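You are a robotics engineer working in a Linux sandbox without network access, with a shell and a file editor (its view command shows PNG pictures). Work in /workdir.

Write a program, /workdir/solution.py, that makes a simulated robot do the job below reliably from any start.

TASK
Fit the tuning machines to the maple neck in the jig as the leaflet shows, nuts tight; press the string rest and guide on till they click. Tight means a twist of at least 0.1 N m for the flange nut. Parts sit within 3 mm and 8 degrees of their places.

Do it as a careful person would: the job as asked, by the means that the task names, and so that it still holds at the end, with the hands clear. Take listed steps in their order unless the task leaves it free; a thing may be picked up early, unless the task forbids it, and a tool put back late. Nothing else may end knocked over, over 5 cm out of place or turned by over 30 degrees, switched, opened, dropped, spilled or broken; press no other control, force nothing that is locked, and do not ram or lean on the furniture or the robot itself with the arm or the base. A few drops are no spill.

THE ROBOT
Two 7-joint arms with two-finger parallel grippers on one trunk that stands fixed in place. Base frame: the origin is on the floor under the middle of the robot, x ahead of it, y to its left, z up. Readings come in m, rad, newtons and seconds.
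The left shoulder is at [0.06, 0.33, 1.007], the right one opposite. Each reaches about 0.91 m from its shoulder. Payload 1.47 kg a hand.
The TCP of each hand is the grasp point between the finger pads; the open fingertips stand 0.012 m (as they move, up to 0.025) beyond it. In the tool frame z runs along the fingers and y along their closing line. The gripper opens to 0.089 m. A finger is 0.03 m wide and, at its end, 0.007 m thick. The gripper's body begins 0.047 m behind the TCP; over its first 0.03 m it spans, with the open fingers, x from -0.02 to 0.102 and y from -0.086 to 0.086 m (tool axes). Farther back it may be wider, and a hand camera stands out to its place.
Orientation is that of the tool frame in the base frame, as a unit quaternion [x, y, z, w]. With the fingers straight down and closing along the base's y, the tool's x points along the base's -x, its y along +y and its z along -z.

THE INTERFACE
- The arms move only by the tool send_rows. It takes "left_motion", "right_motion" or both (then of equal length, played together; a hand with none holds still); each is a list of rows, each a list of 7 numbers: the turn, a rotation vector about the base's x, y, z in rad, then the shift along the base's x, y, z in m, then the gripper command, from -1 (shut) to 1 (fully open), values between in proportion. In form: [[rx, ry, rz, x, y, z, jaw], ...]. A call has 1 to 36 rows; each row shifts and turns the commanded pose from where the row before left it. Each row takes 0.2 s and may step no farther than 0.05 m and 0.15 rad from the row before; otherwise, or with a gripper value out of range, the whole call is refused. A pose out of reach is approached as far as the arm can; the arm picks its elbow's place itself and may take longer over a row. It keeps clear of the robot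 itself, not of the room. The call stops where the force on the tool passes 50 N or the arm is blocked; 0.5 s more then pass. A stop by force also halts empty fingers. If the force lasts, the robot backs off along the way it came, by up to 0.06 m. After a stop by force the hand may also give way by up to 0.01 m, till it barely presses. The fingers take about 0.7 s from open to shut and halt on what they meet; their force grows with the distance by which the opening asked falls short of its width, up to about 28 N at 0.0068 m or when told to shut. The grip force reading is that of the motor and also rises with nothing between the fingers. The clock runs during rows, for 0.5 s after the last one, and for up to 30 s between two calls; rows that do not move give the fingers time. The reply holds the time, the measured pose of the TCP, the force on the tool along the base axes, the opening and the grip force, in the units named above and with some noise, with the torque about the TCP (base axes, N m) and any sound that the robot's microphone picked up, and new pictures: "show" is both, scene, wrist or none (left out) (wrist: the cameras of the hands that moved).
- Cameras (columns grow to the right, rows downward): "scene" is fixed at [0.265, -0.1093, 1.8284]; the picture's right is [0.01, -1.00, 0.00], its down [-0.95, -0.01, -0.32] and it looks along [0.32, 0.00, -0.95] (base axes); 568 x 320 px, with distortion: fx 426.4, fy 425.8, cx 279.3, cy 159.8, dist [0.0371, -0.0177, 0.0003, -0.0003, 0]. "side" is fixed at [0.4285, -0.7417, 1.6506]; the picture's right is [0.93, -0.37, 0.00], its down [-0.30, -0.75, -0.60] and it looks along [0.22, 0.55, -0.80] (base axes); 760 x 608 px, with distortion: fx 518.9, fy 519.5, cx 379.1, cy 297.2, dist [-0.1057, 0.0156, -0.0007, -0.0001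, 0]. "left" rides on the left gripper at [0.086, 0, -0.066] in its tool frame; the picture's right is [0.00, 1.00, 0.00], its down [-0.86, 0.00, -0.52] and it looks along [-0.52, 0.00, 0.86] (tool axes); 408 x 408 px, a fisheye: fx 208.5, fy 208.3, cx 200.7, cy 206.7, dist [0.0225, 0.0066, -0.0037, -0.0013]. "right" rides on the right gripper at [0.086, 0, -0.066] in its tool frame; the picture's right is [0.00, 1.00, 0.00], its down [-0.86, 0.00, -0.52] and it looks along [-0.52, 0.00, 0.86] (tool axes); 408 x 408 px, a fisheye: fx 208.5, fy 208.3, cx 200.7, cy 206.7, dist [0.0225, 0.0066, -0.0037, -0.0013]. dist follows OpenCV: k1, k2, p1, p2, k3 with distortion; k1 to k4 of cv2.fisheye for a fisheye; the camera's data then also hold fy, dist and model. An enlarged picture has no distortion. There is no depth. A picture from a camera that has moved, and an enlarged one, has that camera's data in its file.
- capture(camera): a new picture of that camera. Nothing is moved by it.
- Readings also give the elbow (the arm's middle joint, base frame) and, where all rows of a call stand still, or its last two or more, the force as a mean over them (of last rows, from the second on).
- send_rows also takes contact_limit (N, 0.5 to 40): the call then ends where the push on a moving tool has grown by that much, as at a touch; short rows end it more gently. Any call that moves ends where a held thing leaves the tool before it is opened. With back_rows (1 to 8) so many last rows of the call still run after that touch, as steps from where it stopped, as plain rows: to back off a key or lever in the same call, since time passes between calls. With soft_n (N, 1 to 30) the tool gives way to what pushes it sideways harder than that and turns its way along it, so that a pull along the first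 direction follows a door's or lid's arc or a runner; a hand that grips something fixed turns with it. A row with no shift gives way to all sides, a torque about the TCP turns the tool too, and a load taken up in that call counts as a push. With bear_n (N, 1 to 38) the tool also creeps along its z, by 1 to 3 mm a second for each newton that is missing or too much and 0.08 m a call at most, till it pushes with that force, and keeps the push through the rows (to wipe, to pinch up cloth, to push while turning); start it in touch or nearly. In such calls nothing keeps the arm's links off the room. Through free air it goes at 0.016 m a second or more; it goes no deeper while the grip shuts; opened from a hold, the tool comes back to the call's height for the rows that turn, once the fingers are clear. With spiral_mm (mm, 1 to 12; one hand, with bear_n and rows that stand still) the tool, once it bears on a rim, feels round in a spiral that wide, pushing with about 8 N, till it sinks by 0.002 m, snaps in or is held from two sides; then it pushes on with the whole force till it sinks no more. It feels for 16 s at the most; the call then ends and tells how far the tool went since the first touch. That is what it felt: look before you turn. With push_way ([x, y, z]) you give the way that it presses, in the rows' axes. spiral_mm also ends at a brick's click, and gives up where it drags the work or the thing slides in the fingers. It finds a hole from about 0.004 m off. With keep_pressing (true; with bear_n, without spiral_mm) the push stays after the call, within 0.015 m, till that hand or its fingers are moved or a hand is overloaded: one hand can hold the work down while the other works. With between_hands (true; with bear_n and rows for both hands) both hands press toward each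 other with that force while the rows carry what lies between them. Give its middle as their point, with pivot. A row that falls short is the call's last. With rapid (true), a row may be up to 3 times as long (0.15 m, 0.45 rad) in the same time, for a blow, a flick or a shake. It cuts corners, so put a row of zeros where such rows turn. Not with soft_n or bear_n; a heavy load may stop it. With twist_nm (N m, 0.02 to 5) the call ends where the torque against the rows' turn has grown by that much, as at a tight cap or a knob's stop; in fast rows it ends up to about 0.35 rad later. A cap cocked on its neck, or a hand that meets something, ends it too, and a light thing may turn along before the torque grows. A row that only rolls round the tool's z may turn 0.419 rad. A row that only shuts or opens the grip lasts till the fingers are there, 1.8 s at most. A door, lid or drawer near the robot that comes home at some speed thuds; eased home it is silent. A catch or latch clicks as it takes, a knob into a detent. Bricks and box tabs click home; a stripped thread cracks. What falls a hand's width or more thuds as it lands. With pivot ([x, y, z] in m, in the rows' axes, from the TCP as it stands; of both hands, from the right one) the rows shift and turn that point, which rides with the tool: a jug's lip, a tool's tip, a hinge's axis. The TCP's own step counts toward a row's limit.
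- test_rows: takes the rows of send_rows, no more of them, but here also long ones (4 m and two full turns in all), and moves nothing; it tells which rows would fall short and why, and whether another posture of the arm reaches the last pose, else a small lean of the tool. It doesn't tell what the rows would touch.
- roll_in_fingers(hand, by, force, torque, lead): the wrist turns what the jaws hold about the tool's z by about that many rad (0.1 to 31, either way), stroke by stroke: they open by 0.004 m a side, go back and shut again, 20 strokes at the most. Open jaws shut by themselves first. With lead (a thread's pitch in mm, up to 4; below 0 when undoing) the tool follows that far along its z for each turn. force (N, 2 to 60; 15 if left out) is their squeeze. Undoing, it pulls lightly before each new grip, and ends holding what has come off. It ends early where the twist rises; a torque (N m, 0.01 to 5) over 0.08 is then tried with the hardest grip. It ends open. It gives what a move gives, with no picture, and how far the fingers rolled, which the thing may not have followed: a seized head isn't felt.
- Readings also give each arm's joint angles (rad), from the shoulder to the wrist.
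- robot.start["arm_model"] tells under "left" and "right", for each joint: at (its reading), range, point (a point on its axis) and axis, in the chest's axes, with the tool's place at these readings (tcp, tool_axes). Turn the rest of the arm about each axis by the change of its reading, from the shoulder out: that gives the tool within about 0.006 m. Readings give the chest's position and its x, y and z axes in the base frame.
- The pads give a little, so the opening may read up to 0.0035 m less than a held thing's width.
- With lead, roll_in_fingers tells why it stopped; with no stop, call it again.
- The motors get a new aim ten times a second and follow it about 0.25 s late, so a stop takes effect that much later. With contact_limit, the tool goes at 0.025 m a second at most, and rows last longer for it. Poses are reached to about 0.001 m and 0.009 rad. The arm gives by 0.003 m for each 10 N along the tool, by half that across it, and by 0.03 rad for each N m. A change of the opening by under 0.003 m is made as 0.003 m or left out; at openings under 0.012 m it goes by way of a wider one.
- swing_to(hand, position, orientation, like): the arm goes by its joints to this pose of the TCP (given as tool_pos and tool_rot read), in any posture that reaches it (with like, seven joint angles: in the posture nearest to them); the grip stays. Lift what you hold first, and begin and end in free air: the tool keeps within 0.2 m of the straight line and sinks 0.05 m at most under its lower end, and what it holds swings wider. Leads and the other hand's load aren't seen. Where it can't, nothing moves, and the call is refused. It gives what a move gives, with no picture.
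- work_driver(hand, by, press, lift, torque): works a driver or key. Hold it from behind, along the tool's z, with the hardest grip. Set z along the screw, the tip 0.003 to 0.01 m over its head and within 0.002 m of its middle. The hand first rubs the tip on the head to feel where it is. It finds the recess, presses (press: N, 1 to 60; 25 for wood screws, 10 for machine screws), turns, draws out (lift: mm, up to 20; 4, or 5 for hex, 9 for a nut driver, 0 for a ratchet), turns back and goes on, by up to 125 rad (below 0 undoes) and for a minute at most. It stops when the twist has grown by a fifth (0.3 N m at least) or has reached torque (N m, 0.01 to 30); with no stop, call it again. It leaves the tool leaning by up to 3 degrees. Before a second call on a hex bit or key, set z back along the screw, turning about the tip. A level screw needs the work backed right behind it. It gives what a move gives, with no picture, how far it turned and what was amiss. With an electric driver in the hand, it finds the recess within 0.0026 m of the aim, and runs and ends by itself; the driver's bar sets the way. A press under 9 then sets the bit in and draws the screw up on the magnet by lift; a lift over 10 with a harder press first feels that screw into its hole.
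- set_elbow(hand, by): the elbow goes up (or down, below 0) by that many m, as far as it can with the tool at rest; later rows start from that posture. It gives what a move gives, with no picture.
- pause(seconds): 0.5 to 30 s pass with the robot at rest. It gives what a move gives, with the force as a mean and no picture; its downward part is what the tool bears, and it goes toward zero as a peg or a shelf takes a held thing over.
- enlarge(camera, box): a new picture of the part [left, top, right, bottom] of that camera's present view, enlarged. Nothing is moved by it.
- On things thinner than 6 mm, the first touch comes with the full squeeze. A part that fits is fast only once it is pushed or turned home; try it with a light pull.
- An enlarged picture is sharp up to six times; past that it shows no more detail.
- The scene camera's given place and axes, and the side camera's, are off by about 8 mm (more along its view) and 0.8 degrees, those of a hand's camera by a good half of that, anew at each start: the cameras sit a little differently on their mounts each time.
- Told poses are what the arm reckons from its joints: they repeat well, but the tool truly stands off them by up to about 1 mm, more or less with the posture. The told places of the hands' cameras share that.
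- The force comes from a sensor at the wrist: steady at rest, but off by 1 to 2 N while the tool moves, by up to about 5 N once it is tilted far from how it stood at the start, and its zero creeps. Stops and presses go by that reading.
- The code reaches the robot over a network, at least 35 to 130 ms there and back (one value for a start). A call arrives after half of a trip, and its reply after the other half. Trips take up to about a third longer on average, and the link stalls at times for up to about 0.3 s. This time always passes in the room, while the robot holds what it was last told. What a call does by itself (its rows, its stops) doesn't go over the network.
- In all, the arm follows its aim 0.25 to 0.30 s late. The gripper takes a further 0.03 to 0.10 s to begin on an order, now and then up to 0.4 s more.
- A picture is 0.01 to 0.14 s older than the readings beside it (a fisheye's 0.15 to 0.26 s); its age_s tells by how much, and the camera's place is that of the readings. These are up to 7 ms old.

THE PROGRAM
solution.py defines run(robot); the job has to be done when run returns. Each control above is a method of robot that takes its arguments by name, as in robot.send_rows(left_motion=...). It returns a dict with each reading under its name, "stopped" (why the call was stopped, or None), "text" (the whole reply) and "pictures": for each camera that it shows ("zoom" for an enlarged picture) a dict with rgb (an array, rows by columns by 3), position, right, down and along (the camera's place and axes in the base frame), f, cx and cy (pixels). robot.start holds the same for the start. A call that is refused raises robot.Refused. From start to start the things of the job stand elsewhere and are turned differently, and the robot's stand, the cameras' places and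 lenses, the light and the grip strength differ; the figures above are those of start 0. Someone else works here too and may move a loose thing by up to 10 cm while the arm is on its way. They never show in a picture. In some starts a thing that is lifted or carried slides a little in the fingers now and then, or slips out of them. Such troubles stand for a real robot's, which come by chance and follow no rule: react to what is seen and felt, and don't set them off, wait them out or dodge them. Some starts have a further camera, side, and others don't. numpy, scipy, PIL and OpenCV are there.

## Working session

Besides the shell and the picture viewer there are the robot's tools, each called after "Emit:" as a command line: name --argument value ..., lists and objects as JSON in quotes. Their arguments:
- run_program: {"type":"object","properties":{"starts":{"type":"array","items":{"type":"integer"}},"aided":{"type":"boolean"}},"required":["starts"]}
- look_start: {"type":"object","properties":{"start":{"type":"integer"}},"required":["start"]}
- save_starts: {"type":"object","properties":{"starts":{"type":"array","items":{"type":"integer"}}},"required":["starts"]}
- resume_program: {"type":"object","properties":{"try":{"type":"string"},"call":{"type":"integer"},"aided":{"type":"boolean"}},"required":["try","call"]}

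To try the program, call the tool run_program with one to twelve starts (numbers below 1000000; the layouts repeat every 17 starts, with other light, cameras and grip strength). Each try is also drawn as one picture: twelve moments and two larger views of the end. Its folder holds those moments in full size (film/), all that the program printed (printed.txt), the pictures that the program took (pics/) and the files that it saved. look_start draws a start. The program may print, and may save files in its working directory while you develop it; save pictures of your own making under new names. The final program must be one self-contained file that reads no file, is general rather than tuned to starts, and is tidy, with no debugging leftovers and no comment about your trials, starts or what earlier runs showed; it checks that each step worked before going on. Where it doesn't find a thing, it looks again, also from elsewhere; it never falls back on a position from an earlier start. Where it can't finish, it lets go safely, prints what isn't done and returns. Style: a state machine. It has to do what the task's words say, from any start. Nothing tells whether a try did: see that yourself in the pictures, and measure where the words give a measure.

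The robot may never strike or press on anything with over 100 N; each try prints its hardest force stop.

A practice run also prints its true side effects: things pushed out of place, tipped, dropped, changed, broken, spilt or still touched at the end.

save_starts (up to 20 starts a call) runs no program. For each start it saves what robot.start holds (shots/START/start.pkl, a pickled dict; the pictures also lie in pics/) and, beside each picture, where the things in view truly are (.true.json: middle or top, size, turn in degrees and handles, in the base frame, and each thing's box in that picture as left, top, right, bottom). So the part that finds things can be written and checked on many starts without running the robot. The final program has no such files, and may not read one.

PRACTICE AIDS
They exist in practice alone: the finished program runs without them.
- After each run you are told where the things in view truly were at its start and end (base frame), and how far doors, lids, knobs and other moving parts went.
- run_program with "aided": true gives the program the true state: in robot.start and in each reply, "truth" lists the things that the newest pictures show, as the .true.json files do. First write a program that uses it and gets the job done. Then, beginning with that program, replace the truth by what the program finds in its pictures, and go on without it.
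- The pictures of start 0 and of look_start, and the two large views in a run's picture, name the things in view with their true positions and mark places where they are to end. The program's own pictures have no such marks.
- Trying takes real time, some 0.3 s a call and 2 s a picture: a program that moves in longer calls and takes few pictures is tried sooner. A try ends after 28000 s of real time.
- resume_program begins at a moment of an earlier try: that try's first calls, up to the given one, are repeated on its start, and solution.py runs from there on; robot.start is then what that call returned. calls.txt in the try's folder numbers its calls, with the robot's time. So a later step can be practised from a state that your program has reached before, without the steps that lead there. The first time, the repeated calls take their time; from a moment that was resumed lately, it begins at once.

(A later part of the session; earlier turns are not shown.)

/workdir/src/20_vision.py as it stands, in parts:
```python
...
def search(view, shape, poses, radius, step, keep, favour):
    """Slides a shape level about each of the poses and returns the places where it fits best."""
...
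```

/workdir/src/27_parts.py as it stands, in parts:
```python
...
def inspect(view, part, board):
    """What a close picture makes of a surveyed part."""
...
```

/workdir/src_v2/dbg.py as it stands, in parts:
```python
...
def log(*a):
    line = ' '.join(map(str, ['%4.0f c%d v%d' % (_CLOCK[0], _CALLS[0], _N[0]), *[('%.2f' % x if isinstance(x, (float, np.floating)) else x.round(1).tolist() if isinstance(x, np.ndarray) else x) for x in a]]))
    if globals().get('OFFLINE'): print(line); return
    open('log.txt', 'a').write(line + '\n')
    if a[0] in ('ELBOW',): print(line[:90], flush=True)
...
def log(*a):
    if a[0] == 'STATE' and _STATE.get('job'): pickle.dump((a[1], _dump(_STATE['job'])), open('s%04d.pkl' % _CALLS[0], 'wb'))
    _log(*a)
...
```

```bash
cd /workdir; cat > ev.py <<'PY'
import sys, ast, re
# ev.py folder [from] [to]: recovery events beside the truth of strays
f = '/workdir/runs/' + sys.argv[1]; lo = int(sys.argv[2]) if len(sys.argv) > 2 else 0; hi = int(sys.argv[3]) if len(sys.argv) > 3 else 99999
truth = {}
try:
    for l in open(f + '/truth.txt'):
        n, r = l.split(' ', 1); truth[int(n)] = ast.literal_eval(r)
except FileNotFoundError: pass
board = next((t[1] for r in truth.values() for t in r if t[0] == 'neck k'), None)
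def b(c): return [round((c[0] - board[0]) * 1e3), round((c[1] - board[1]) * 1e3), round((c[2] - .759) * 1e3)]
for l in open(f + '/log.txt'):
    c = int(l.split()[1][1:])
    if not lo <= c <= hi or re.search('STATE|  lie|  seated|nests|weight|inspect.*0\.[5-9]. <|fetch|ELBOW|held .* 0\.[4-9]|post or|down \[', l): continue
    l = l.rstrip()[:150]
    if 'look down' in l and c in truth:
        m = ast.literal_eval(re.search(r'<(\[.*?\])', l).group(1))
        near = [(b(t[1]), t[2], t[3]) for t in truth[c] if t[0][:3] in ('tun', 'fla', 'bon', 'str') and sum((u - v) ** 2 for u, v in zip(b(t[1])[:2], m)) < 35 ** 2]
        l += ' || ' + str(near)
    print(l)
PY
python3 ev.py 038_start96 0 640 | grep -v -E "take (tuner|nut) width (8|14)\.|survey" | head -70; python3 ev.py 038_start89 60 420 | grep -v -E "take (tuner|nut) width (8|14)\.|survey" | head -90
```

```text
  47 c22 v9 calibrated left [7.8, -1.1, -7.8] miss 0.12 n 6 <[487.4, 9.5, 785.1] yaw 0.2 tilt 0.0> error 7.81
  87 c40 v15 calibrated right [0.6, 2.2, 2.4] miss 0.10 n 6 <[486.9, 9.3, 784.6] yaw -0.2 tilt 0.0> error -2.32
 226 c119 v42 spiral [-1.2, 0.0, 0.2] [-0.3, 0.5, 1.2] : it sank and bears again, or is held from
 260 c137 v48 DROPPED tuner <[47.2, 138.7, 125.0] yaw 124.6 tilt 180.0>
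 260 c137 v48 TROUBLE dropped the tuner
 314 c163 v56 spiral [-1.1, -1.0, 0.1] [-0.3, 0.7, 1.0] : it sank and bears again, or is held from
 421 c215 v72 spiral [0.9, 0.7, 0.5] [-0.2, 0.7, 0.6] : it sank and bears again, or is held from
 437 c223 v74 plate end 0.82 <[-1.5, 0.9, 0.0] yaw 0.0 tilt 0.0> 0.07
 444 c228 v76 neck 0.78 0.95 <[0.4, 0.5, 0.1] yaw 0.4 tilt 0.2>
 455 c232 v76 neck width 47.60 [0.6, -0.2, 0.8] 0.03
 459 c235 v77 track 0.81 <[-132.1, 0.0, 73.5] yaw 0.1 tilt 0.1> [0.1, 0.1, 0.1] [0.8, 0.0, -4.5]
 464 c238 v78 track 0.87 <[0.2, 0.1, 73.5] yaw 0.1 tilt 0.2> [0.1, 0.2, 0.2] [0.8, 0.4, -4.5]
 471 c243 v79 track 0.85 <[0.2, -0.7, 66.3] yaw 0.1 tilt 0.2> [-0.0, 0.2, 0.1] [0.7, 0.3, -4.5]
 475 c246 v80 track 0.85 <[-0.0, -0.1, 64.2] yaw 0.1 tilt 0.2> [0.1, 0.2, 0.2] [0.8, 0.3, -4.8]
 477 c248 v81 track 0.88 <[-0.3, -0.1, 56.3] yaw 0.1 tilt 0.2> [0.1, 0.2, 0.2] [0.7, 0.2, -4.7]
 480 c250 v82 track 0.90 <[0.1, -0.1, 48.5] yaw 0.1 tilt 0.1> [-0.0, 0.1, 0.2] [0.6, 0.1, -4.8]
 502 c260 v82 heel 53.20 [-0.5, 0.1, 0.1] [0.1, 0.2, 1.0]
 515 c265 v82 fretboard at -470 [-0.2, 0.4, 0.7]
 524 c268 v82 fretboard at -150 [-0.2, -0.0, 0.6]
 564 c291 v90 take nut width 13.90 winding -7.34 lean 8.00 miss [0.0, 0.3, -0.4]
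 599 c311 v96 take nut width 13.90 winding -15.48 lean 0.00 miss [0.5, -0.4, 0.0]
 603 c313 v96 DROPPED nut <[41.3, 167.7, 125.0] yaw 151.3 tilt 180.0>
 603 c313 v96 TROUBLE dropped the nut
 626 c325 v101 take nut width 13.90 winding -19.82 lean 0.00 miss [-0.2, 0.4, -0.3]
 630 c327 v101 DROPPED nut <[77.8, 100.3, 125.0] yaw 150.1 tilt 180.0>
 630 c327 v101 TROUBLE dropped the nut
 646 c338 v108 hunt [(39, [56.0, 124.0, 41.0]), (17, [-157.0, 500.0, -9.0]), (7, [-155.0, 533.0, -9.0]), (5, [147.0, 288.0, -9.0]), (4, [159.0, 215.0,
 648 c340 v109 look down nut 0.56 <[60.3, 123.5, 41.0] yaw 1.4 tilt 0.0> || [([61, 123, 45], -177.0, 0)]
 652 c342 v110 look down nut 0.14 <[82.8, 164.9, 41.0] yaw 36.5 tilt 0.0> || [([93, 140, 37], -90.0, 0)]
 656 c344 v111 look down nut 0.10 <[-169.2, 479.2, -9.0] yaw 33.5 tilt 0.0> || []
 661 c346 v112 look down nut 0.06 <[120.5, 531.2, -9.0] yaw 59.4 tilt 0.0> || []
 664 c348 v113 look down nut 0.14 <[157.0, 262.1, -9.0] yaw 12.3 tilt 0.0> || []
 669 c350 v114 look down nut 0.12 <[-161.7, 152.6, -9.0] yaw 0.5 tilt 0.0> || []
 674 c352 v115 look down nut 0.23 <[272.2, 281.6, 0.8] yaw -0.6 tilt 105.0> || []
 678 c354 v116 look down nut 0.02 <[-92.2, 131.4, 0.0] yaw 40.4 tilt 0.0> || []
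 682 c356 v117 look down nut 0.23 <[154.2, -32.3, -9.0] yaw 5.0 tilt 0.0> || []
 688 c358 v118 look down nut 0.10 <[-168.9, 511.9, -9.0] yaw 41.7 tilt 0.0> || []
 693 c360 v119 look down nut 0.16 <[140.5, 261.1, -9.0] yaw 21.1 tilt 0.0> || []
 696 c362 v120 look down nut 0.30 <[135.3, 233.7, 0.8] yaw -89.3 tilt 105.0> || []
 699 c364 v121 look down nut 0.14 <[141.6, 238.2, -9.0] yaw 35.8 tilt 0.0> || []
 715 c370 v122 take nut width 13.90 winding 16.25 lean 0.00 miss [0.7, 0.1, -0.3]
 744 c389 v130 hunt [(36, [55.0, 124.0, 41.0]), (13, [-156.0, 497.0, -9.0]), (11, [121.0, 533.0, -9.0]), (3, [-157.0, 296.0, -9.0]), (3, [140.0, 290.0
 748 c391 v131 look down nut 0.13 <[196.1, 286.5, -9.0] yaw 9.6 tilt 0.0> || []
 751 c393 v132 look down nut 0.17 <[141.4, 285.4, -9.0] yaw 13.4 tilt 0.0> || []
 755 c395 v133 look down nut 0.19 <[174.0, -85.6, -9.0] yaw 18.4 tilt 0.0> || []
 759 c397 v134 look down nut 0.16 <[2.0, -127.6, 15.0] yaw 0.1 tilt 0.0> || []
 763 c399 v135 look down nut 0.63 <[62.0, 122.7, 41.0] yaw 1.6 tilt 0.0> || [([78, 100, 51], -60.0, 0), ([62, 122, 45], -177.0, 0)]
 778 c403 v135 take nut width 15.60 winding 14.42 lean 0.00 miss [-0.0, 0.1, 0.1]
 787 c406 v135 put down nut <[0.0, 225.0, 0.0] yaw 0.1 tilt 0.0> [-0.5, 0.1, 0.2]
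 813 c420 v140 take nut width 13.90 winding 29.24 lean 0.00 miss [0.2, 0.5, -0.1]
 856 c443 v146 take nut width 13.90 winding -61.70 lean 0.00 miss [0.3, -0.0, -0.4]
 892 c462 v152 blocked [0.4, -0.5, 2.6] [-0.1, -1.0, 1.1]
 892 c462 v152 TROUBLE something is in the way of the left hand
 917 c475 v157 take nut width 13.90 winding 5.23 lean 0.00 miss [-0.2, -0.0, 0.3]
 945 c493 v164 look down nut 0.62 <[144.7, 427.2, -9.0] yaw 49.8 tilt 0.0> || [([145, 427, -5], 169.0, 0)]
 966 c501 v164 take nut width 15.60 winding -0.69 lean 0.00 miss [1.4, 2.1, 3.2]
 976 c504 v164 put down nut <[100.0, 425.0, 0.0] yaw 45.1 tilt 0.0> [-0.7, 1.2, 0.9]
1000 c518 v169 take nut width 13.90 winding -3.90 lean 0.00 miss [0.4, 0.0, -0.2]
1020 c530 v171 nut on post left 0 0.75 <[-0.1, 0.1, 6.0] yaw 29.7 tilt 0.0>
1145 c598 v171 strain [-1.0, 9.0, 6.0, 9.1, 11.0, 6.0, 8.0, 15.0, 16.0] idle 0.02 gap 0.67 width 14.50
1180 c619 v179 take string rest width 42.00 winding 29.31 lean 0.00 miss [-0.1, 0.4, -0.0]
1185 c622 v179 DROPPED string rest <[-107.7, 228.1, 127.3] yaw -168.0 tilt 180.0>
1185 c622 v179 TROUBLE dropped the string rest
1203 c634 v184 take string rest width 42.00 winding 37.06 lean 0.00 miss [0.3, -0.5, 0.1]
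 130 c63 v24 take tuner width 9.00 winding -9.36 lean 0.00 miss [0.2, 0.0, -0.1]
 134 c65 v24 DROPPED tuner <[73.3, 347.0, 97.2] yaw 161.9 tilt 180.0>
 134 c65 v24 TROUBLE dropped the tuner
 154 c78 v32 hunt [(100, [70.0, 383.0, 0.0]), (7, [-58.0, 6.0, 37.0]), (5, [107.0, 385.0, 0.0]), (104, [70.0, 380.0, 0.0]), (32, [93.0, 102.0, 15.0]),
 160 c80 v33 look down tuner 0.61 <[76.3, 365.7, 14.2] yaw -64.5 tilt 105.0> || [([80, 391, 8], 115.0, 104)]
 177 c86 v34 take tuner width 9.00 winding -8.13 lean 0.00 miss [-0.0, 0.2, 0.2]
 181 c88 v34 DROPPED tuner <[3.1, 327.3, 125.0] yaw 158.9 tilt 179.9>
 181 c88 v34 TROUBLE dropped the tuner
 200 c101 v42 hunt [(134, [12.0, 298.0, 0.0]), (46, [39.0, 316.0, 0.0]), (19, [18.0, 269.0, 0.0]), (10, [39.0, 154.0, 15.0]), (8, [76.0, 45.0, 15.0]),
 205 c103 v43 look down tuner 0.62 <[5.4, 311.9, 14.3] yaw -73.4 tilt 105.0> || [([26, 295, 8], 107.0, 104)]
 224 c109 v44 take tuner width 9.00 winding 54.60 lean 0.00 miss [0.7, 0.3, 0.3]
 234 c113 v45 held tuner 0.34 <[3.1, -0.2, 0.0] yaw 1.5 tilt 0.0> width 9.00
 234 c113 v45 TROUBLE the tuner has shifted in the fingers
 244 c116 v45 put down tuner <[-40.0, 245.0, 0.0] yaw -30.1 tilt 0.0> [0.0, 0.5, 6.0]
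 272 c132 v51 take tuner width 9.00 winding -23.10 lean 0.00 miss [0.1, 0.4, 0.1]
 318 c158 v59 take tuner width 9.00 winding 15.57 lean 0.00 miss [-0.1, 0.0, 0.1]
 341 c169 v61 spiral [-0.1, -1.9, 0.5] [0.3, -0.2, 0.6] : it sank and bears again, or is held from
 369 c185 v67 take tuner width 9.00 winding -34.04 lean 0.00 miss [0.0, 0.3, -0.3]
 384 c193 v69 spiral [0.9, -0.9, 0.1] [0.5, 0.2, 0.9] : it sank and bears again, or is held from
 413 c209 v75 take tuner width 9.00 winding 106.18 lean 0.00 miss [-0.0, -0.2, 0.4]
 438 c219 v77 spiral [-0.6, -1.2, -0.3] [-0.1, -0.5, 0.8] : it sank and bears again, or is held from
 454 c231 v83 look down tuner 0.60 <[76.4, 365.8, 14.7] yaw -64.5 tilt 105.7> || [([80, 391, 8], 115.0, 104)]
 471 c235 v83 take tuner width 9.00 winding 119.02 lean 0.00 miss [-0.3, -0.2, 0.4]
 485 c238 v83 put down tuner <[100.0, 385.0, 6.4] yaw 176.5 tilt 37.7> [-0.4, 0.3, 0.4]
 510 c252 v88 take tuner width 9.00 winding 8.09 lean 0.00 miss [0.3, 0.3, -0.0]
 535 c262 v90 spiral [-0.2, -2.5, 0.5] [0.2, 0.0, 1.6] : it sank and bears again, or is held from
 552 c274 v96 look down tuner 0.60 <[5.8, 312.0, 14.4] yaw -73.4 tilt 105.2> || [([26, 295, 8], 107.0, 104)]
 552 c274 v96 TROUBLE the tuner cannot be got at
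 566 c282 v101 look down tuner 0.59 <[5.7, 311.8, 14.2] yaw -73.0 tilt 104.9> || [([26, 295, 8], 107.0, 104)]
 566 c282 v101 TROUBLE the tuner cannot be got at
 587 c293 v108 hunt [(127, [10.0, 298.0, 0.0]), (54, [131.0, 306.0, 0.0]), (45, [38.0, 317.0, 0.0]), (29, [48.0, 124.0, 15.0]), (24, [52.0, 83.0, 15.0
 593 c295 v109 look down tuner 0.64 <[6.0, 312.0, 14.5] yaw -73.5 tilt 105.3> || [([26, 295, 8], 107.0, 104)]
 600 c297 v110 look down tuner 0.57 <[5.7, 311.9, 14.4] yaw -73.4 tilt 105.3> || [([26, 295, 8], 107.0, 104)]
 600 c297 v110 TROUBLE the tuner cannot be got at
 621 c308 v117 hunt [(134, [12.0, 298.0, 0.0]), (62, [132.0, 306.0, 0.0]), (49, [-71.0, 20.0, 26.0]), (40, [39.0, 318.0, 0.0]), (26, [51.0, 83.0, 15.0
 627 c310 v118 look down tuner 0.65 <[5.9, 311.8, 14.3] yaw -73.4 tilt 105.1> || [([26, 295, 8], 107.0, 104)]
 635 c312 v119 look down tuner 0.28 <[151.0, 269.9, -9.0] yaw 4.2 tilt 0.0> || []
 650 c314 v120 look down tuner 0.64 <[5.9, 312.2, 14.1] yaw -73.7 tilt 104.8> || [([26, 295, 8], 107.0, 104)]
 658 c316 v121 look down tuner 0.28 <[-66.7, 8.5, 26.0] yaw -90.2 tilt 0.0> || []
 667 c318 v122 look down tuner 0.41 <[34.5, 62.0, 25.9] yaw -0.6 tilt 87.1> || [([16, 59, 37], 90.0, 0)]
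 675 c320 v123 look down tuner 0.32 <[89.0, 71.2, 25.6] yaw 0.8 tilt 86.5> || [([94, 59, 37], -90.0, 0), ([94, 99, 37], -90.0, 0)]
 684 c322 v124 look down tuner 0.34 <[145.6, 268.7, -9.0] yaw -78.8 tilt 0.0> || []
 698 c324 v125 look down tuner 0.32 <[174.2, 259.1, -9.0] yaw 89.6 tilt 0.0> || []
 711 c326 v126 look down tuner 0.32 <[32.6, 137.9, 15.0] yaw -178.8 tilt 0.0> || []
 717 c328 v127 look down tuner 0.38 <[85.4, 76.6, 25.6] yaw -14.8 tilt 98.2> || [([94, 59, 37], -90.0, 0), ([94, 99, 37], -90.0, 0)]
 726 c330 v128 look down tuner 0.32 <[145.8, 242.2, -9.0] yaw 0.3 tilt 0.0> || []
 740 c332 v129 look down tuner 0.11 <[-56.7, 141.2, 26.0] yaw 78.8 tilt 0.0> || []
 749 c334 v130 look down tuner 0.33 <[-97.5, 464.2, 10.1] yaw -153.3 tilt 94.9> || []
 758 c336 v131 look down tuner 0.63 <[5.9, 311.6, 13.4] yaw -73.8 tilt 103.8> || [([26, 295, 8], 107.0, 104)]
 768 c338 v132 look down tuner 0.38 <[-174.2, 427.9, 25.7] yaw -90.3 tilt 132.8> || []
 768 c338 v132 TROUBLE no tuner is to be seen
 797 c352 v139 hunt [(130, [12.0, 296.0, 0.0]), (53, [132.0, 305.0, 0.0]), (49, [38.0, 318.0, 0.0]), (32, [49.0, 125.0, 15.0]), (28, [52.0, 82.0, 15.0
 802 c354 v140 look down tuner 0.64 <[5.8, 312.0, 14.4] yaw -73.6 tilt 105.3> || [([26, 295, 8], 107.0, 104)]
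 809 c356 v141 look down tuner 0.60 <[6.0, 311.7, 14.6] yaw -73.4 tilt 105.5> || [([26, 295, 8], 107.0, 104)]
 809 c356 v141 TROUBLE the tuner cannot be got at
 823 c364 v146 look down tuner 0.59 <[5.7, 312.0, 14.5] yaw -73.4 tilt 105.3> || [([26, 295, 8], 107.0, 104)]
 823 c364 v146 TROUBLE the tuner cannot be got at
 849 c377 v153 hunt [(126, [12.0, 300.0, 0.0]), (83, [-78.0, 16.0, 26.0]), (64, [95.0, 458.0, 0.0]), (55, [133.0, 308.0, 0.0]), (43, [53.0, 457.0, 0.0
 855 c379 v154 look down tuner 0.64 <[5.8, 312.1, 14.3] yaw -73.4 tilt 105.1> || [([26, 295, 8], 107.0, 104)]
 863 c381 v155 look down tuner 0.60 <[5.8, 311.8, 14.3] yaw -73.6 tilt 105.1> || [([26, 295, 8], 107.0, 104)]
 863 c381 v155 TROUBLE the tuner cannot be got at
 889 c394 v162 hunt [(134, [12.0, 298.0, 0.0]), (63, [132.0, 304.0, 0.0]), (59, [98.0, 458.0, 0.0]), (56, [-67.0, 18.0, 26.0]), (43, [40.0, 318.0, 0.0
 895 c396 v163 look down tuner 0.63 <[5.7, 311.8, 14.4] yaw -73.5 tilt 105.3> || [([26, 295, 8], 107.0, 104)]
 903 c398 v164 look down tuner 0.32 <[139.9, 284.4, -9.0] yaw -168.2 tilt 0.0> || []
 919 c400 v165 look down tuner 0.62 <[6.0, 312.1, 14.2] yaw -73.5 tilt 104.9> || [([26, 295, 8], 107.0, 104)]
 927 c402 v166 look down tuner 0.21 <[124.6, 450.9, 0.0] yaw 65.9 tilt 0.0> || []
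 937 c404 v167 look down tuner 0.13 <[-66.9, 4.4, 26.0] yaw -0.7 tilt 0.0> || []
 946 c406 v168 look down tuner 0.30 <[86.7, 41.9, 25.0] yaw 2.7 tilt 96.2> || [([94, 59, 37], -90.0, 0)]
 955 c408 v169 look down tuner 0.25 <[36.0, 91.4, 17.0] yaw 178.0 tilt 8.1> || [([16, 99, 37], 90.0, 0)]
 964 c410 v170 look down tuner 0.29 <[146.7, 266.1, -9.0] yaw 10.6 tilt 0.0> || []
 980 c412 v171 look down tuner 0.23 <[-158.0, -53.9, -9.0] yaw -3.6 tilt 0.0> || []
 989 c414 v172 look down tuner 0.13 <[-54.5, 141.3, 26.0] yaw 72.6 tilt 0.0> || []
 997 c416 v173 look down tuner 0.48 <[36.6, 162.4, 25.0] yaw -167.4 tilt 95.6> || []
1005 c418 v174 look down tuner 0.45 <[31.8, 140.3, 49.3] yaw 1.9 tilt 134.5> || []
1005 c418 v174 TROUBLE the tuner cannot be got at/workdir/ev.py:13: SyntaxWarning: invalid escape sequence '\.'
  if not lo <= c <= hi or re.search('STATE|  lie|  seated|nests|weight|inspect.*0\.[5-9]. <|fetch|ELBOW|held .* 0\.[4-9]|post or|down \[', l): continue
/workdir/ev.py:13: SyntaxWarning: invalid escape sequence '\.'
  if not lo <= c <= hi or re.search('STATE|  lie|  seated|nests|weight|inspect.*0\.[5-9]. <|fetch|ELBOW|held .* 0\.[4-9]|post or|down \[', l): continue
```

```bash
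cd /workdir; for d in runs/038_*; do echo $d $(date -r $d/film.png +%H:%M) $(date -r $d/log.txt +%H:%M) $(tail -1 $d/calls.txt) pics $(ls $d/pics | grep -c png); done; python3 -c "import mujoco" 2>&1 | tail -1; sed -i "s/re.search('STATE/re.search(r'STATE/" ev.py; python3 ev.py 038_start85 40 130 | head -30;  python3 ev.py 038_start87 100 400 | grep -v -E "take (tuner|nut) width (8|14)\.|survey" | head -40
```

```text
runs/038_start100 00:00 12:00 722 2171.3 s swing_to pics 349
runs/038_start101 00:00 11:34 999 1831.6 s swing_to pics 365
runs/038_start85 00:00 10:56 264 452.8 s swing_to pics 131
runs/038_start86 00:00 11:34 545 1290.5 s swing_to pics 264
runs/038_start87 00:00 11:48 641 1734.3 s swing_to pics 306
runs/038_start89 00:00 12:17 1571 3286.8 s swing_to pics 562
runs/038_start91 00:00 11:56 1348 2594.7 s swing_to pics 605
runs/038_start94 00:00 12:02 775 2259.4 s swing_to pics 376
runs/038_start95 00:00 11:27 471 1251.9 s swing_to pics 180
runs/038_start96 00:00 11:23 698 1342.4 s swing_to pics 195
runs/038_start97 00:00 11:33 563 1310.4 s swing_to pics 269
runs/038_start98 00:00 11:49 731 1902.5 s swing_to pics 306
  91 c40 v15 calibrated right [0.2, 3.8, -2.1] miss 0.17 n 5 <[587.1, -40.1, 785.3] yaw -0.2 tilt 0.0> error 2.14
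 115 c57 v23 survey [6, 6, 0, 1, 2]
 132 c63 v24 take tuner width 8.80 winding -17.73 lean 24.00 miss [0.6, 0.1, 0.4]
 153 c73 v26 spiral [-0.4, -0.8, -0.2] [0.8, 1.2, 0.3] : it sank and bears again, or is held from
 162 c83 v31 survey [5, 6, 0, 1, 1]
 179 c89 v32 take tuner width 8.80 winding -1.16 lean 24.00 miss [-0.1, 0.1, -0.6]
 183 c91 v32 DROPPED tuner <[76.0, 136.4, 125.0] yaw 160.7 tilt 156.0>
 183 c91 v32 TROUBLE dropped the tuner
 189 c99 v37 survey [4, 6, 0, 1, 2]
 200 c104 v40 hunt [(27, [103.0, 87.0, 15.0]), (98, [256.0, 0.0, -9.0]), (79, [215.0, 37.0, -9.0]), (48, [212.0, -5.0, -9.0]), (7, [-98.0, 164.0, 26.0
 206 c106 v41 look down tuner 0.43 <[79.3, 99.5, 48.8] yaw -179.7 tilt 135.5> || []
 215 c108 v42 inspect tuner  0.73 0.48 <[10.4, 279.5, 0.0] yaw 143.9 tilt 0.0>
 215 c108 v42 TROUBLE the place of the tuner is out of reach
 221 c115 v46 survey [5, 6, 0, 1, 1]
 229 c117 v47 inspect tuner  0.74 0.47 <[10.3, 279.5, 0.0] yaw 144.3 tilt 0.0>
 229 c117 v47 TROUBLE the place of the tuner is out of reach
 234 c124 v51 survey [5, 6, 0, 1, 3]
 243 c126 v52 inspect tuner  0.72 0.48 <[10.1, 279.3, 0.0] yaw 144.3 tilt 0.0>
 243 c126 v52 TROUBLE the place of the tuner is out of reach
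 225 c117 v40 stopped stopped in row 5 (left hand): the held thing left the tool; the commanded pose is now the measured one
 225 c117 v40 TROUBLE the tuner has slipped out of the fingers
 246 c130 v48 hunt [(115, [23.0, 437.0, 0.0]), (10, [70.0, 256.0, 0.0]), (10, [88.0, 400.0, 0.0]), (10, [140.0, 16.0, -9.0]), (7, [29.0, 123.0, 15.0])
 251 c132 v49 look down tuner 0.48 <[39.2, 408.4, 12.3] yaw 136.5 tilt 92.8> || [([13, 413, 17], -135.0, 90), ([11, 398, 22], 23.0, 0)]
 333 c172 v60 spiral [0.9, -1.2, -0.2] [-0.4, -0.3, 0.0] : it sank and bears again, or is held from
 350 c184 v66 inspect tuner  0.64 0.43 <[16.3, 383.6, 0.0] yaw 24.3 tilt 0.0>
 373 c191 v66 put down tuner <[60.0, 345.0, 0.0] yaw 120.2 tilt 0.0> [-0.5, -0.6, -0.2]
 388 c201 v71 inspect tuner  0.76 0.48 <[59.8, 344.1, 0.0] yaw 118.8 tilt 0.0>
 414 c213 v73 spiral [0.2, -1.8, 0.2] [-0.7, 0.1, 0.5] : it sank and bears again, or is held from
 430 c225 v79 look down tuner 0.29 <[39.2, 419.9, 0.0] yaw 40.2 tilt 0.0> || [([32, 438, 22], -135.0, 101)]
 430 c225 v79 TROUBLE the tuner is not where it seemed to be
 452 c236 v86 hunt [(118, [33.0, 442.0, 0.0]), (30, [67.0, 475.0, -9.0]), (19, [50.0, 419.0, 0.0]), (9, [50.0, 77.0, 15.0]), (5, [96.0, 454.0, 0.0]), 
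 458 c238 v87 look down tuner 0.36 <[47.8, 424.5, 9.3] yaw 30.5 tilt 93.0> || [([32, 438, 22], -135.0, 101)]
 466 c240 v88 look down tuner 0.41 <[131.9, 297.3, 1.2] yaw -58.9 tilt 95.0> || []
 475 c242 v89 look down tuner 0.17 <[87.5, 91.5, 15.0] yaw -70.9 tilt 0.0> || [([94, 60, 37], -90.0, 0), ([94, 100, 37], -91.0, 0)]
 485 c244 v90 look down tuner 0.25 <[50.3, 456.6, -9.0] yaw -44.5 tilt 0.0> || [([32, 438, 22], -135.0, 101)]
 492 c246 v91 look down tuner 0.17 <[44.3, 457.1, -9.0] yaw -43.1 tilt 0.0> || [([32, 438, 22], -135.0, 101)]
 501 c248 v92 look down tuner 0.24 <[31.1, 55.8, 15.0] yaw -90.3 tilt 0.0> || [([17, 59, 37], 90.0, 0)]
 509 c250 v93 look down tuner 0.42 <[45.5, 423.5, 9.4] yaw 43.7 tilt 93.3> || [([32, 438, 22], -135.0, 101)]
 517 c252 v94 look down tuner 0.48 <[47.2, 421.8, 10.2] yaw 46.1 tilt 97.5> || [([32, 438, 22], -135.0, 101)]
 517 c252 v94 TROUBLE the tuner cannot be got at
 531 c260 v99 look down tuner 0.49 <[47.4, 421.8, 10.2] yaw 46.9 tilt 97.5> || [([32, 438, 22], -135.0, 101)]
 531 c260 v99 TROUBLE the tuner cannot be got at
 552 c271 v106 hunt [(121, [31.0, 444.0, 0.0]), (33, [50.0, 420.0, 0.0]), (25, [65.0, 474.0, -9.0]), (12, [96.0, 160.0, 15.0]), (9, [47.0, 119.0, 15.0
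 557 c273 v107 look down tuner 0.29 <[83.2, 122.2, 15.0] yaw -73.2 tilt 0.0> || [([94, 140, 37], -91.0, 0), ([94, 100, 37], -91.0, 0)]
 565 c275 v108 look down tuner 0.24 <[118.0, 173.3, 15.0] yaw 179.1 tilt 0.0> || []
 573 c277 v109 look down tuner 0.33 <[33.5, 136.6, 50.3] yaw 1.4 tilt 139.4> || []
 580 c279 v110 look down tuner 0.13 <[-52.0, 138.9, 26.0] yaw 1.5 tilt 0.0> || []
 590 c281 v111 look down tuner 0.26 <[47.4, 458.9, -9.0] yaw -79.7 tilt 0.0> || [([32, 438, 22], -135.0, 101)]
 604 c283 v112 look down tuner 0.28 <[182.7, 460.7, 3.5] yaw 15.4 tilt 102.6> || []
 614 c285 v113 look down tuner 0.34 <[78.7, 98.0, 25.9] yaw 177.9 tilt 91.0> || [([94, 100, 37], -91.0, 0)]
 623 c287 v114 look down tuner 0.30 <[51.4, 448.8, 0.0] yaw -56.1 tilt 0.0> || [([32, 438, 22], -135.0, 101)]
 623 c287 v114 TROUBLE no tuner is to be seen
 648 c300 v121 hunt [(116, [32.0, 444.0, 0.0]), (56, [226.0, 528.0, -9.0]), (48, [153.0, 41.0, -9.0]), (47, [186.0, 110.0, -9.0]), (28, [170.0, 75.0, 
 654 c302 v122 look down tuner 0.46 <[47.0, 422.0, 10.2] yaw 41.2 tilt 97.2> || [([32, 438, 22], -135.0, 101)]
 660 c304 v123 look down tuner 0.28 <[41.5, 431.1, 0.0] yaw 9.6 tilt 0.0> || [([32, 438, 22], -135.0, 101)]
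 660 c304 v123 TROUBLE the tuner is not where it seemed to be
 686 c317 v130 hunt [(125, [32.0, 442.0, 0.0]), (32, [66.0, 475.0, -9.0]), (23, [141.0, 19.0, -9.0]), (16, [51.0, 420.0, 0.0]), (14, [45.0, 121.0, 15.
 691 c319 v131 look down tuner 0.45 <[47.6, 421.5, 10.2] yaw 49.7 tilt 97.5> || [([32, 438, 22], -135.0, 101)]
 699 c321 v132 look down tuner 0.50 <[47.3, 421.8, 10.1] yaw 47.5 tilt 97.2> || [([32, 438, 22], -135.0, 101)]
```

```bash
cd /workdir; for s in 94 97 98 100 86 91 101 89; do echo == $s; python3 ev.py 038_start$s | grep -E "look down.*\|\| \[\(" | awk '{k=$NF $(NF-1) $(NF-2) $(NF-3) $(NF-4); if (c[k]++ < 2) print}' | cut -c1-200 | head -9; done
```

```text
== 94
 200 c104 v41 look down tuner 0.50 <[58.0, 128.0, 25.0] yaw 133.3 tilt 93.6> || [([38, 127, 41], -89.0, 84)]
 454 c227 v85 look down tuner 0.19 <[49.1, 133.6, 15.0] yaw 38.5 tilt 0.0> || [([38, 127, 41], -89.0, 84)]
 462 c229 v86 look down tuner 0.30 <[85.4, 75.4, 25.4] yaw -33.5 tilt 95.6> || [([94, 100, 37], -91.0, 0), ([94, 60, 37], -90.0, 0)]
 479 c233 v88 look down tuner 0.27 <[89.5, 128.0, 28.4] yaw 176.8 tilt 94.8> || [([94, 100, 37], -91.0, 0), ([94, 140, 37], -89.0, 0)]
 487 c235 v89 look down tuner 0.21 <[33.0, 61.9, 15.0] yaw 89.7 tilt 0.0> || [([16, 60, 37], 90.0, 0)]
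 494 c237 v90 look down tuner 0.27 <[78.0, 61.7, 15.0] yaw 2.0 tilt 0.0> || [([94, 60, 37], -90.0, 0)]
 517 c241 v92 look down tuner 0.21 <[85.4, 123.5, 15.0] yaw -69.6 tilt 0.0> || [([94, 100, 37], -91.0, 0), ([94, 140, 37], -89.0, 0)]
 565 c260 v102 look down tuner 0.29 <[21.7, 119.9, 15.0] yaw -80.0 tilt 0.0> || [([38, 127, 41], -89.0, 84), ([16, 99, 37], 90.0, 0)]
 626 c283 v114 look down tuner 0.24 <[23.6, 119.4, 15.0] yaw -85.7 tilt 0.0> || [([38, 127, 41], -89.0, 84), ([16, 99, 37], 90.0, 0)]
== 97
 241 c128 v49 look down tuner 0.53 <[82.6, 287.8, 13.5] yaw -127.7 tilt 104.0> || [([81, 262, 8], 53.0, 104)]
 348 c181 v67 look down tuner 0.61 <[76.1, 173.7, 28.4] yaw -125.1 tilt 102.5> || [([76, 148, 25], 41.0, 103)]
 410 c212 v76 look down tuner 0.62 <[82.9, 287.5, 13.4] yaw -127.9 tilt 102.9> || [([81, 262, 8], 53.0, 104)]
 426 c220 v81 look down tuner 0.54 <[78.1, 178.8, 27.0] yaw -121.5 tilt 96.1> || [([79, 151, 26], 136.0, 90)]
 476 c243 v95 look down tuner 0.60 <[78.6, 177.6, 26.1] yaw -122.7 tilt 90.7> || [([79, 151, 26], 136.0, 90)]
 635 c302 v129 look down tuner 0.25 <[86.7, 67.5, 49.3] yaw -178.9 tilt 134.5> || [([94, 100, 37], -90.0, 0), ([94, 60, 37], -90.0, 0)]
1067 c457 v210 look down tuner 0.21 <[-174.0, 374.0, -9.0] yaw -78.5 tilt 0.0> || [([-144, 363, -1], 44.0, 33)]
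== 98
 594 c309 v99 look down tuner 0.54 <[79.7, 138.3, 15.0] yaw -106.6 tilt 0.0> || [([94, 136, 43], -105.0, 7)]
 629 c326 v107 look down tuner 0.37 <[80.3, 140.9, 15.0] yaw -108.0 tilt 0.0> || [([93, 140, 43], -106.0, 21)]
 637 c328 v108 look down tuner 0.36 <[79.9, 141.9, 15.0] yaw -108.2 tilt 0.0> || [([93, 140, 43], -106.0, 21)]
 644 c330 v109 look down tuner 0.39 <[67.1, 119.6, 27.8] yaw -0.1 tilt 99.1> || [([94, 99, 37], -90.0, 0), ([93, 140, 43], -106.0, 21)]
 660 c334 v111 look down tuner 0.33 <[37.1, 109.9, 49.0] yaw -179.7 tilt 136.8> || [([16, 99, 37], 90.0, 0)]
 668 c336 v112 look down tuner 0.19 <[84.5, 70.0, 15.0] yaw -38.9 tilt 0.0> || [([94, 99, 37], -90.0, 0), ([94, 59, 37], -90.0, 0)]
 742 c359 v125 look down tuner 0.28 <[30.8, 135.7, 15.0] yaw -90.4 tilt 0.0> || [([17, 139, 37], 90.0, 0)]
 883 c407 v148 look down tuner 0.35 <[79.9, 141.2, 15.0] yaw -108.2 tilt 0.0> || [([93, 140, 43], -106.0, 20)]
 891 c409 v149 look down tuner 0.23 <[87.7, 153.7, 15.0] yaw -134.6 tilt 0.0> || [([93, 140, 43], -106.0, 20)]
== 100
 414 c210 v74 look down tuner 0.44 <[17.4, 216.5, 12.5] yaw -92.1 tilt 94.9> || [([32, 191, 18], -91.0, 71)]
 423 c212 v75 look down tuner 0.39 <[18.0, 216.4, 11.3] yaw -116.8 tilt 94.3> || [([32, 191, 18], -91.0, 71)]
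 547 c254 v99 look down tuner 0.18 <[84.4, 59.5, 15.0] yaw -80.1 tilt 0.0> || [([94, 59, 37], -90.0, 0)]
 584 c262 v103 look down tuner 0.33 <[77.7, 98.0, 26.8] yaw 178.7 tilt 93.5> || [([94, 100, 37], -89.0, 0)]
 592 c264 v104 look down tuner 0.30 <[85.5, 115.3, 25.5] yaw -41.6 tilt 95.3> || [([94, 140, 37], -90.0, 0), ([94, 100, 37], -89.0, 0)]
 627 c272 v108 look down tuner 0.23 <[-114.7, 477.5, -9.0] yaw -94.5 tilt 0.0> || [([-121, 470, -5], -47.0, 0)]
 753 c316 v131 look down tuner 0.21 <[32.7, 71.9, 15.0] yaw 0.2 tilt 0.0> || [([16, 100, 37], 89.0, 0), ([16, 59, 37], 90.0, 0)]
 922 c359 v153 look down tuner 0.31 <[72.7, 113.6, 28.7] yaw -89.5 tilt 102.3> || [([94, 140, 37], -90.0, 0), ([94, 100, 37], -89.0, 0)]
1021 c381 v164 look down tuner 0.18 <[-114.0, 478.1, -9.0] yaw 80.6 tilt 0.0> || [([-121, 470, -5], -47.0, 0)]
== 86
 153 c80 v33 look down tuner 0.51 <[-6.2, 381.1, 11.5] yaw -95.7 tilt 93.7> || [([7, 357, 11], 168.0, 90), ([12, 354, 22], 90.0, 7)]
 246 c118 v47 look down tuner 0.50 <[28.0, 354.7, 0.0] yaw 91.5 tilt 0.0> || [([7, 357, 11], 147.0, 90), ([12, 354, 22], 90.0, 7)]
 344 c165 v62 look down tuner 0.68 <[79.0, 133.8, 26.3] yaw -96.8 tilt 91.6> || [([96, 154, 26], 11.0, 90)]
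 394 c189 v72 look down tuner 0.37 <[62.8, 83.0, 15.0] yaw -157.0 tilt 0.0> || [([43, 75, 40], -78.0, 86)]
 402 c191 v73 look down tuner 0.31 <[84.2, 127.4, 29.7] yaw -92.0 tilt 102.8> || [([96, 154, 26], 11.0, 90)]
 410 c193 v74 look down tuner 0.41 <[73.0, 77.7, 26.2] yaw 86.9 tilt 92.6> || [([94, 60, 37], -91.0, 0), ([43, 75, 40], -78.0, 86)]
 418 c195 v75 look down tuner 0.49 <[64.6, 79.6, 25.0] yaw 106.3 tilt 95.9> || [([43, 75, 40], -78.0, 86)]
 545 c252 v92 look down tuner 0.62 <[-15.6, 380.6, 11.7] yaw -93.8 tilt 93.8> || [([-2, 357, 11], 135.0, 90)]
 560 c260 v97 look down tuner 0.64 <[78.2, 134.5, 25.8] yaw -97.3 tilt 90.0> || [([96, 154, 26], 12.0, 90)]
== 91
 841 c440 v140 look down nut 0.14 <[83.1, 164.9, 41.0] yaw 14.0 tilt 0.0> || [([94, 140, 37], -90.0, 0), ([79, 140, 51], -45.0, 0)]
 853 c446 v143 look down nut 0.31 <[62.6, 82.9, 50.8] yaw 92.7 tilt 105.0> || [([79, 60, 51], -29.0, 0), ([79, 100, 51], -90.0, 0)]
1024 c529 v177 look down nut 0.41 <[4.2, 139.8, 23.1] yaw -137.3 tilt 180.0> || [([16, 140, 37], 90.0, 0), ([5, 139, 29], -64.0, 180)]
1054 c548 v187 look down nut 0.07 <[-86.0, 230.7, 0.0] yaw 34.7 tilt 0.0> || [([-75, 228, 6], -90.0, 0)]
1078 c558 v192 look down nut 0.33 <[53.3, 81.9, 50.8] yaw -90.6 tilt 105.0> || [([31, 99, 51], 0.0, 0), ([79, 60, 51], -29.0, 0), ([79, 100, 51], -90.0, 0), ([31, 60, 51], -60.0, 0)]
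1108 c572 v199 look down nut 0.27 <[54.3, 133.8, 41.0] yaw 25.5 tilt 0.0> || [([79, 140, 51], -45.0, 0)]
1111 c574 v200 look down nut 0.15 <[20.8, 94.3, 41.0] yaw -7.9 tilt 0.0> || [([16, 60, 37], 90.0, 0), ([16, 99, 37], 90.0, 0), ([31, 99, 51], 0.0, 0)]
1184 c611 v219 look down nut 0.07 <[-85.7, 230.3, 0.0] yaw 31.6 tilt 0.0> || [([-75, 228, 6], -90.0, 0)]
1188 c613 v220 look down nut 0.27 <[85.5, 66.9, 41.0] yaw 6.8 tilt 0.0> || [([94, 60, 37], -90.0, 0), ([94, 100, 37], -90.0, 0), ([79, 60, 51], -29.0, 0), ([79, 100, 51], -90.0, 0)]
== 101
 161 c83 v33 look down tuner 0.60 <[63.9, 234.8, 12.5] yaw -110.0 tilt 97.4> || [([70, 209, 11], 129.0, 90)]
 412 c213 v74 look down tuner 0.61 <[64.0, 235.7, 12.8] yaw -111.1 tilt 99.1> || [([70, 209, 11], 128.0, 90)]
1177 c613 v170 look down string rest 0.48 <[-22.2, 78.7, 0.0] yaw 20.1 tilt 0.0> || [([-23, 78, 13], -180.0, 82)]
1180 c615 v171 look down string rest 0.54 <[-22.7, 79.4, 0.0] yaw 20.3 tilt 0.0> || [([-23, 78, 13], -180.0, 82)]
1454 c771 v250 look down string rest 0.26 <[4.1, 179.9, 0.0] yaw 0.1 tilt 0.0> || [([-14, 208, 6], 154.0, 0)]
== 89
 160 c80 v33 look down tuner 0.61 <[76.3, 365.7, 14.2] yaw -64.5 tilt 105.0> || [([80, 391, 8], 115.0, 104)]
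 205 c103 v43 look down tuner 0.62 <[5.4, 311.9, 14.3] yaw -73.4 tilt 105.0> || [([26, 295, 8], 107.0, 104)]
 454 c231 v83 look down tuner 0.60 <[76.4, 365.8, 14.7] yaw -64.5 tilt 105.7> || [([80, 391, 8], 115.0, 104)]
 552 c274 v96 look down tuner 0.60 <[5.8, 312.0, 14.4] yaw -73.4 tilt 105.2> || [([26, 295, 8], 107.0, 104)]
 667 c318 v122 look down tuner 0.41 <[34.5, 62.0, 25.9] yaw -0.6 tilt 87.1> || [([16, 59, 37], 90.0, 0)]
 675 c320 v123 look down tuner 0.32 <[89.0, 71.2, 25.6] yaw 0.8 tilt 86.5> || [([94, 59, 37], -90.0, 0), ([94, 99, 37], -90.0, 0)]
 717 c328 v127 look down tuner 0.38 <[85.4, 76.6, 25.6] yaw -14.8 tilt 98.2> || [([94, 59, 37], -90.0, 0), ([94, 99, 37], -90.0, 0)]
 946 c406 v168 look down tuner 0.30 <[86.7, 41.9, 25.0] yaw 2.7 tilt 96.2> || [([94, 59, 37], -90.0, 0)]
 955 c408 v169 look down tuner 0.25 <[36.0, 91.4, 17.0] yaw 178.0 tilt 8.1> || [([16, 99, 37], 90.0, 0)]
```

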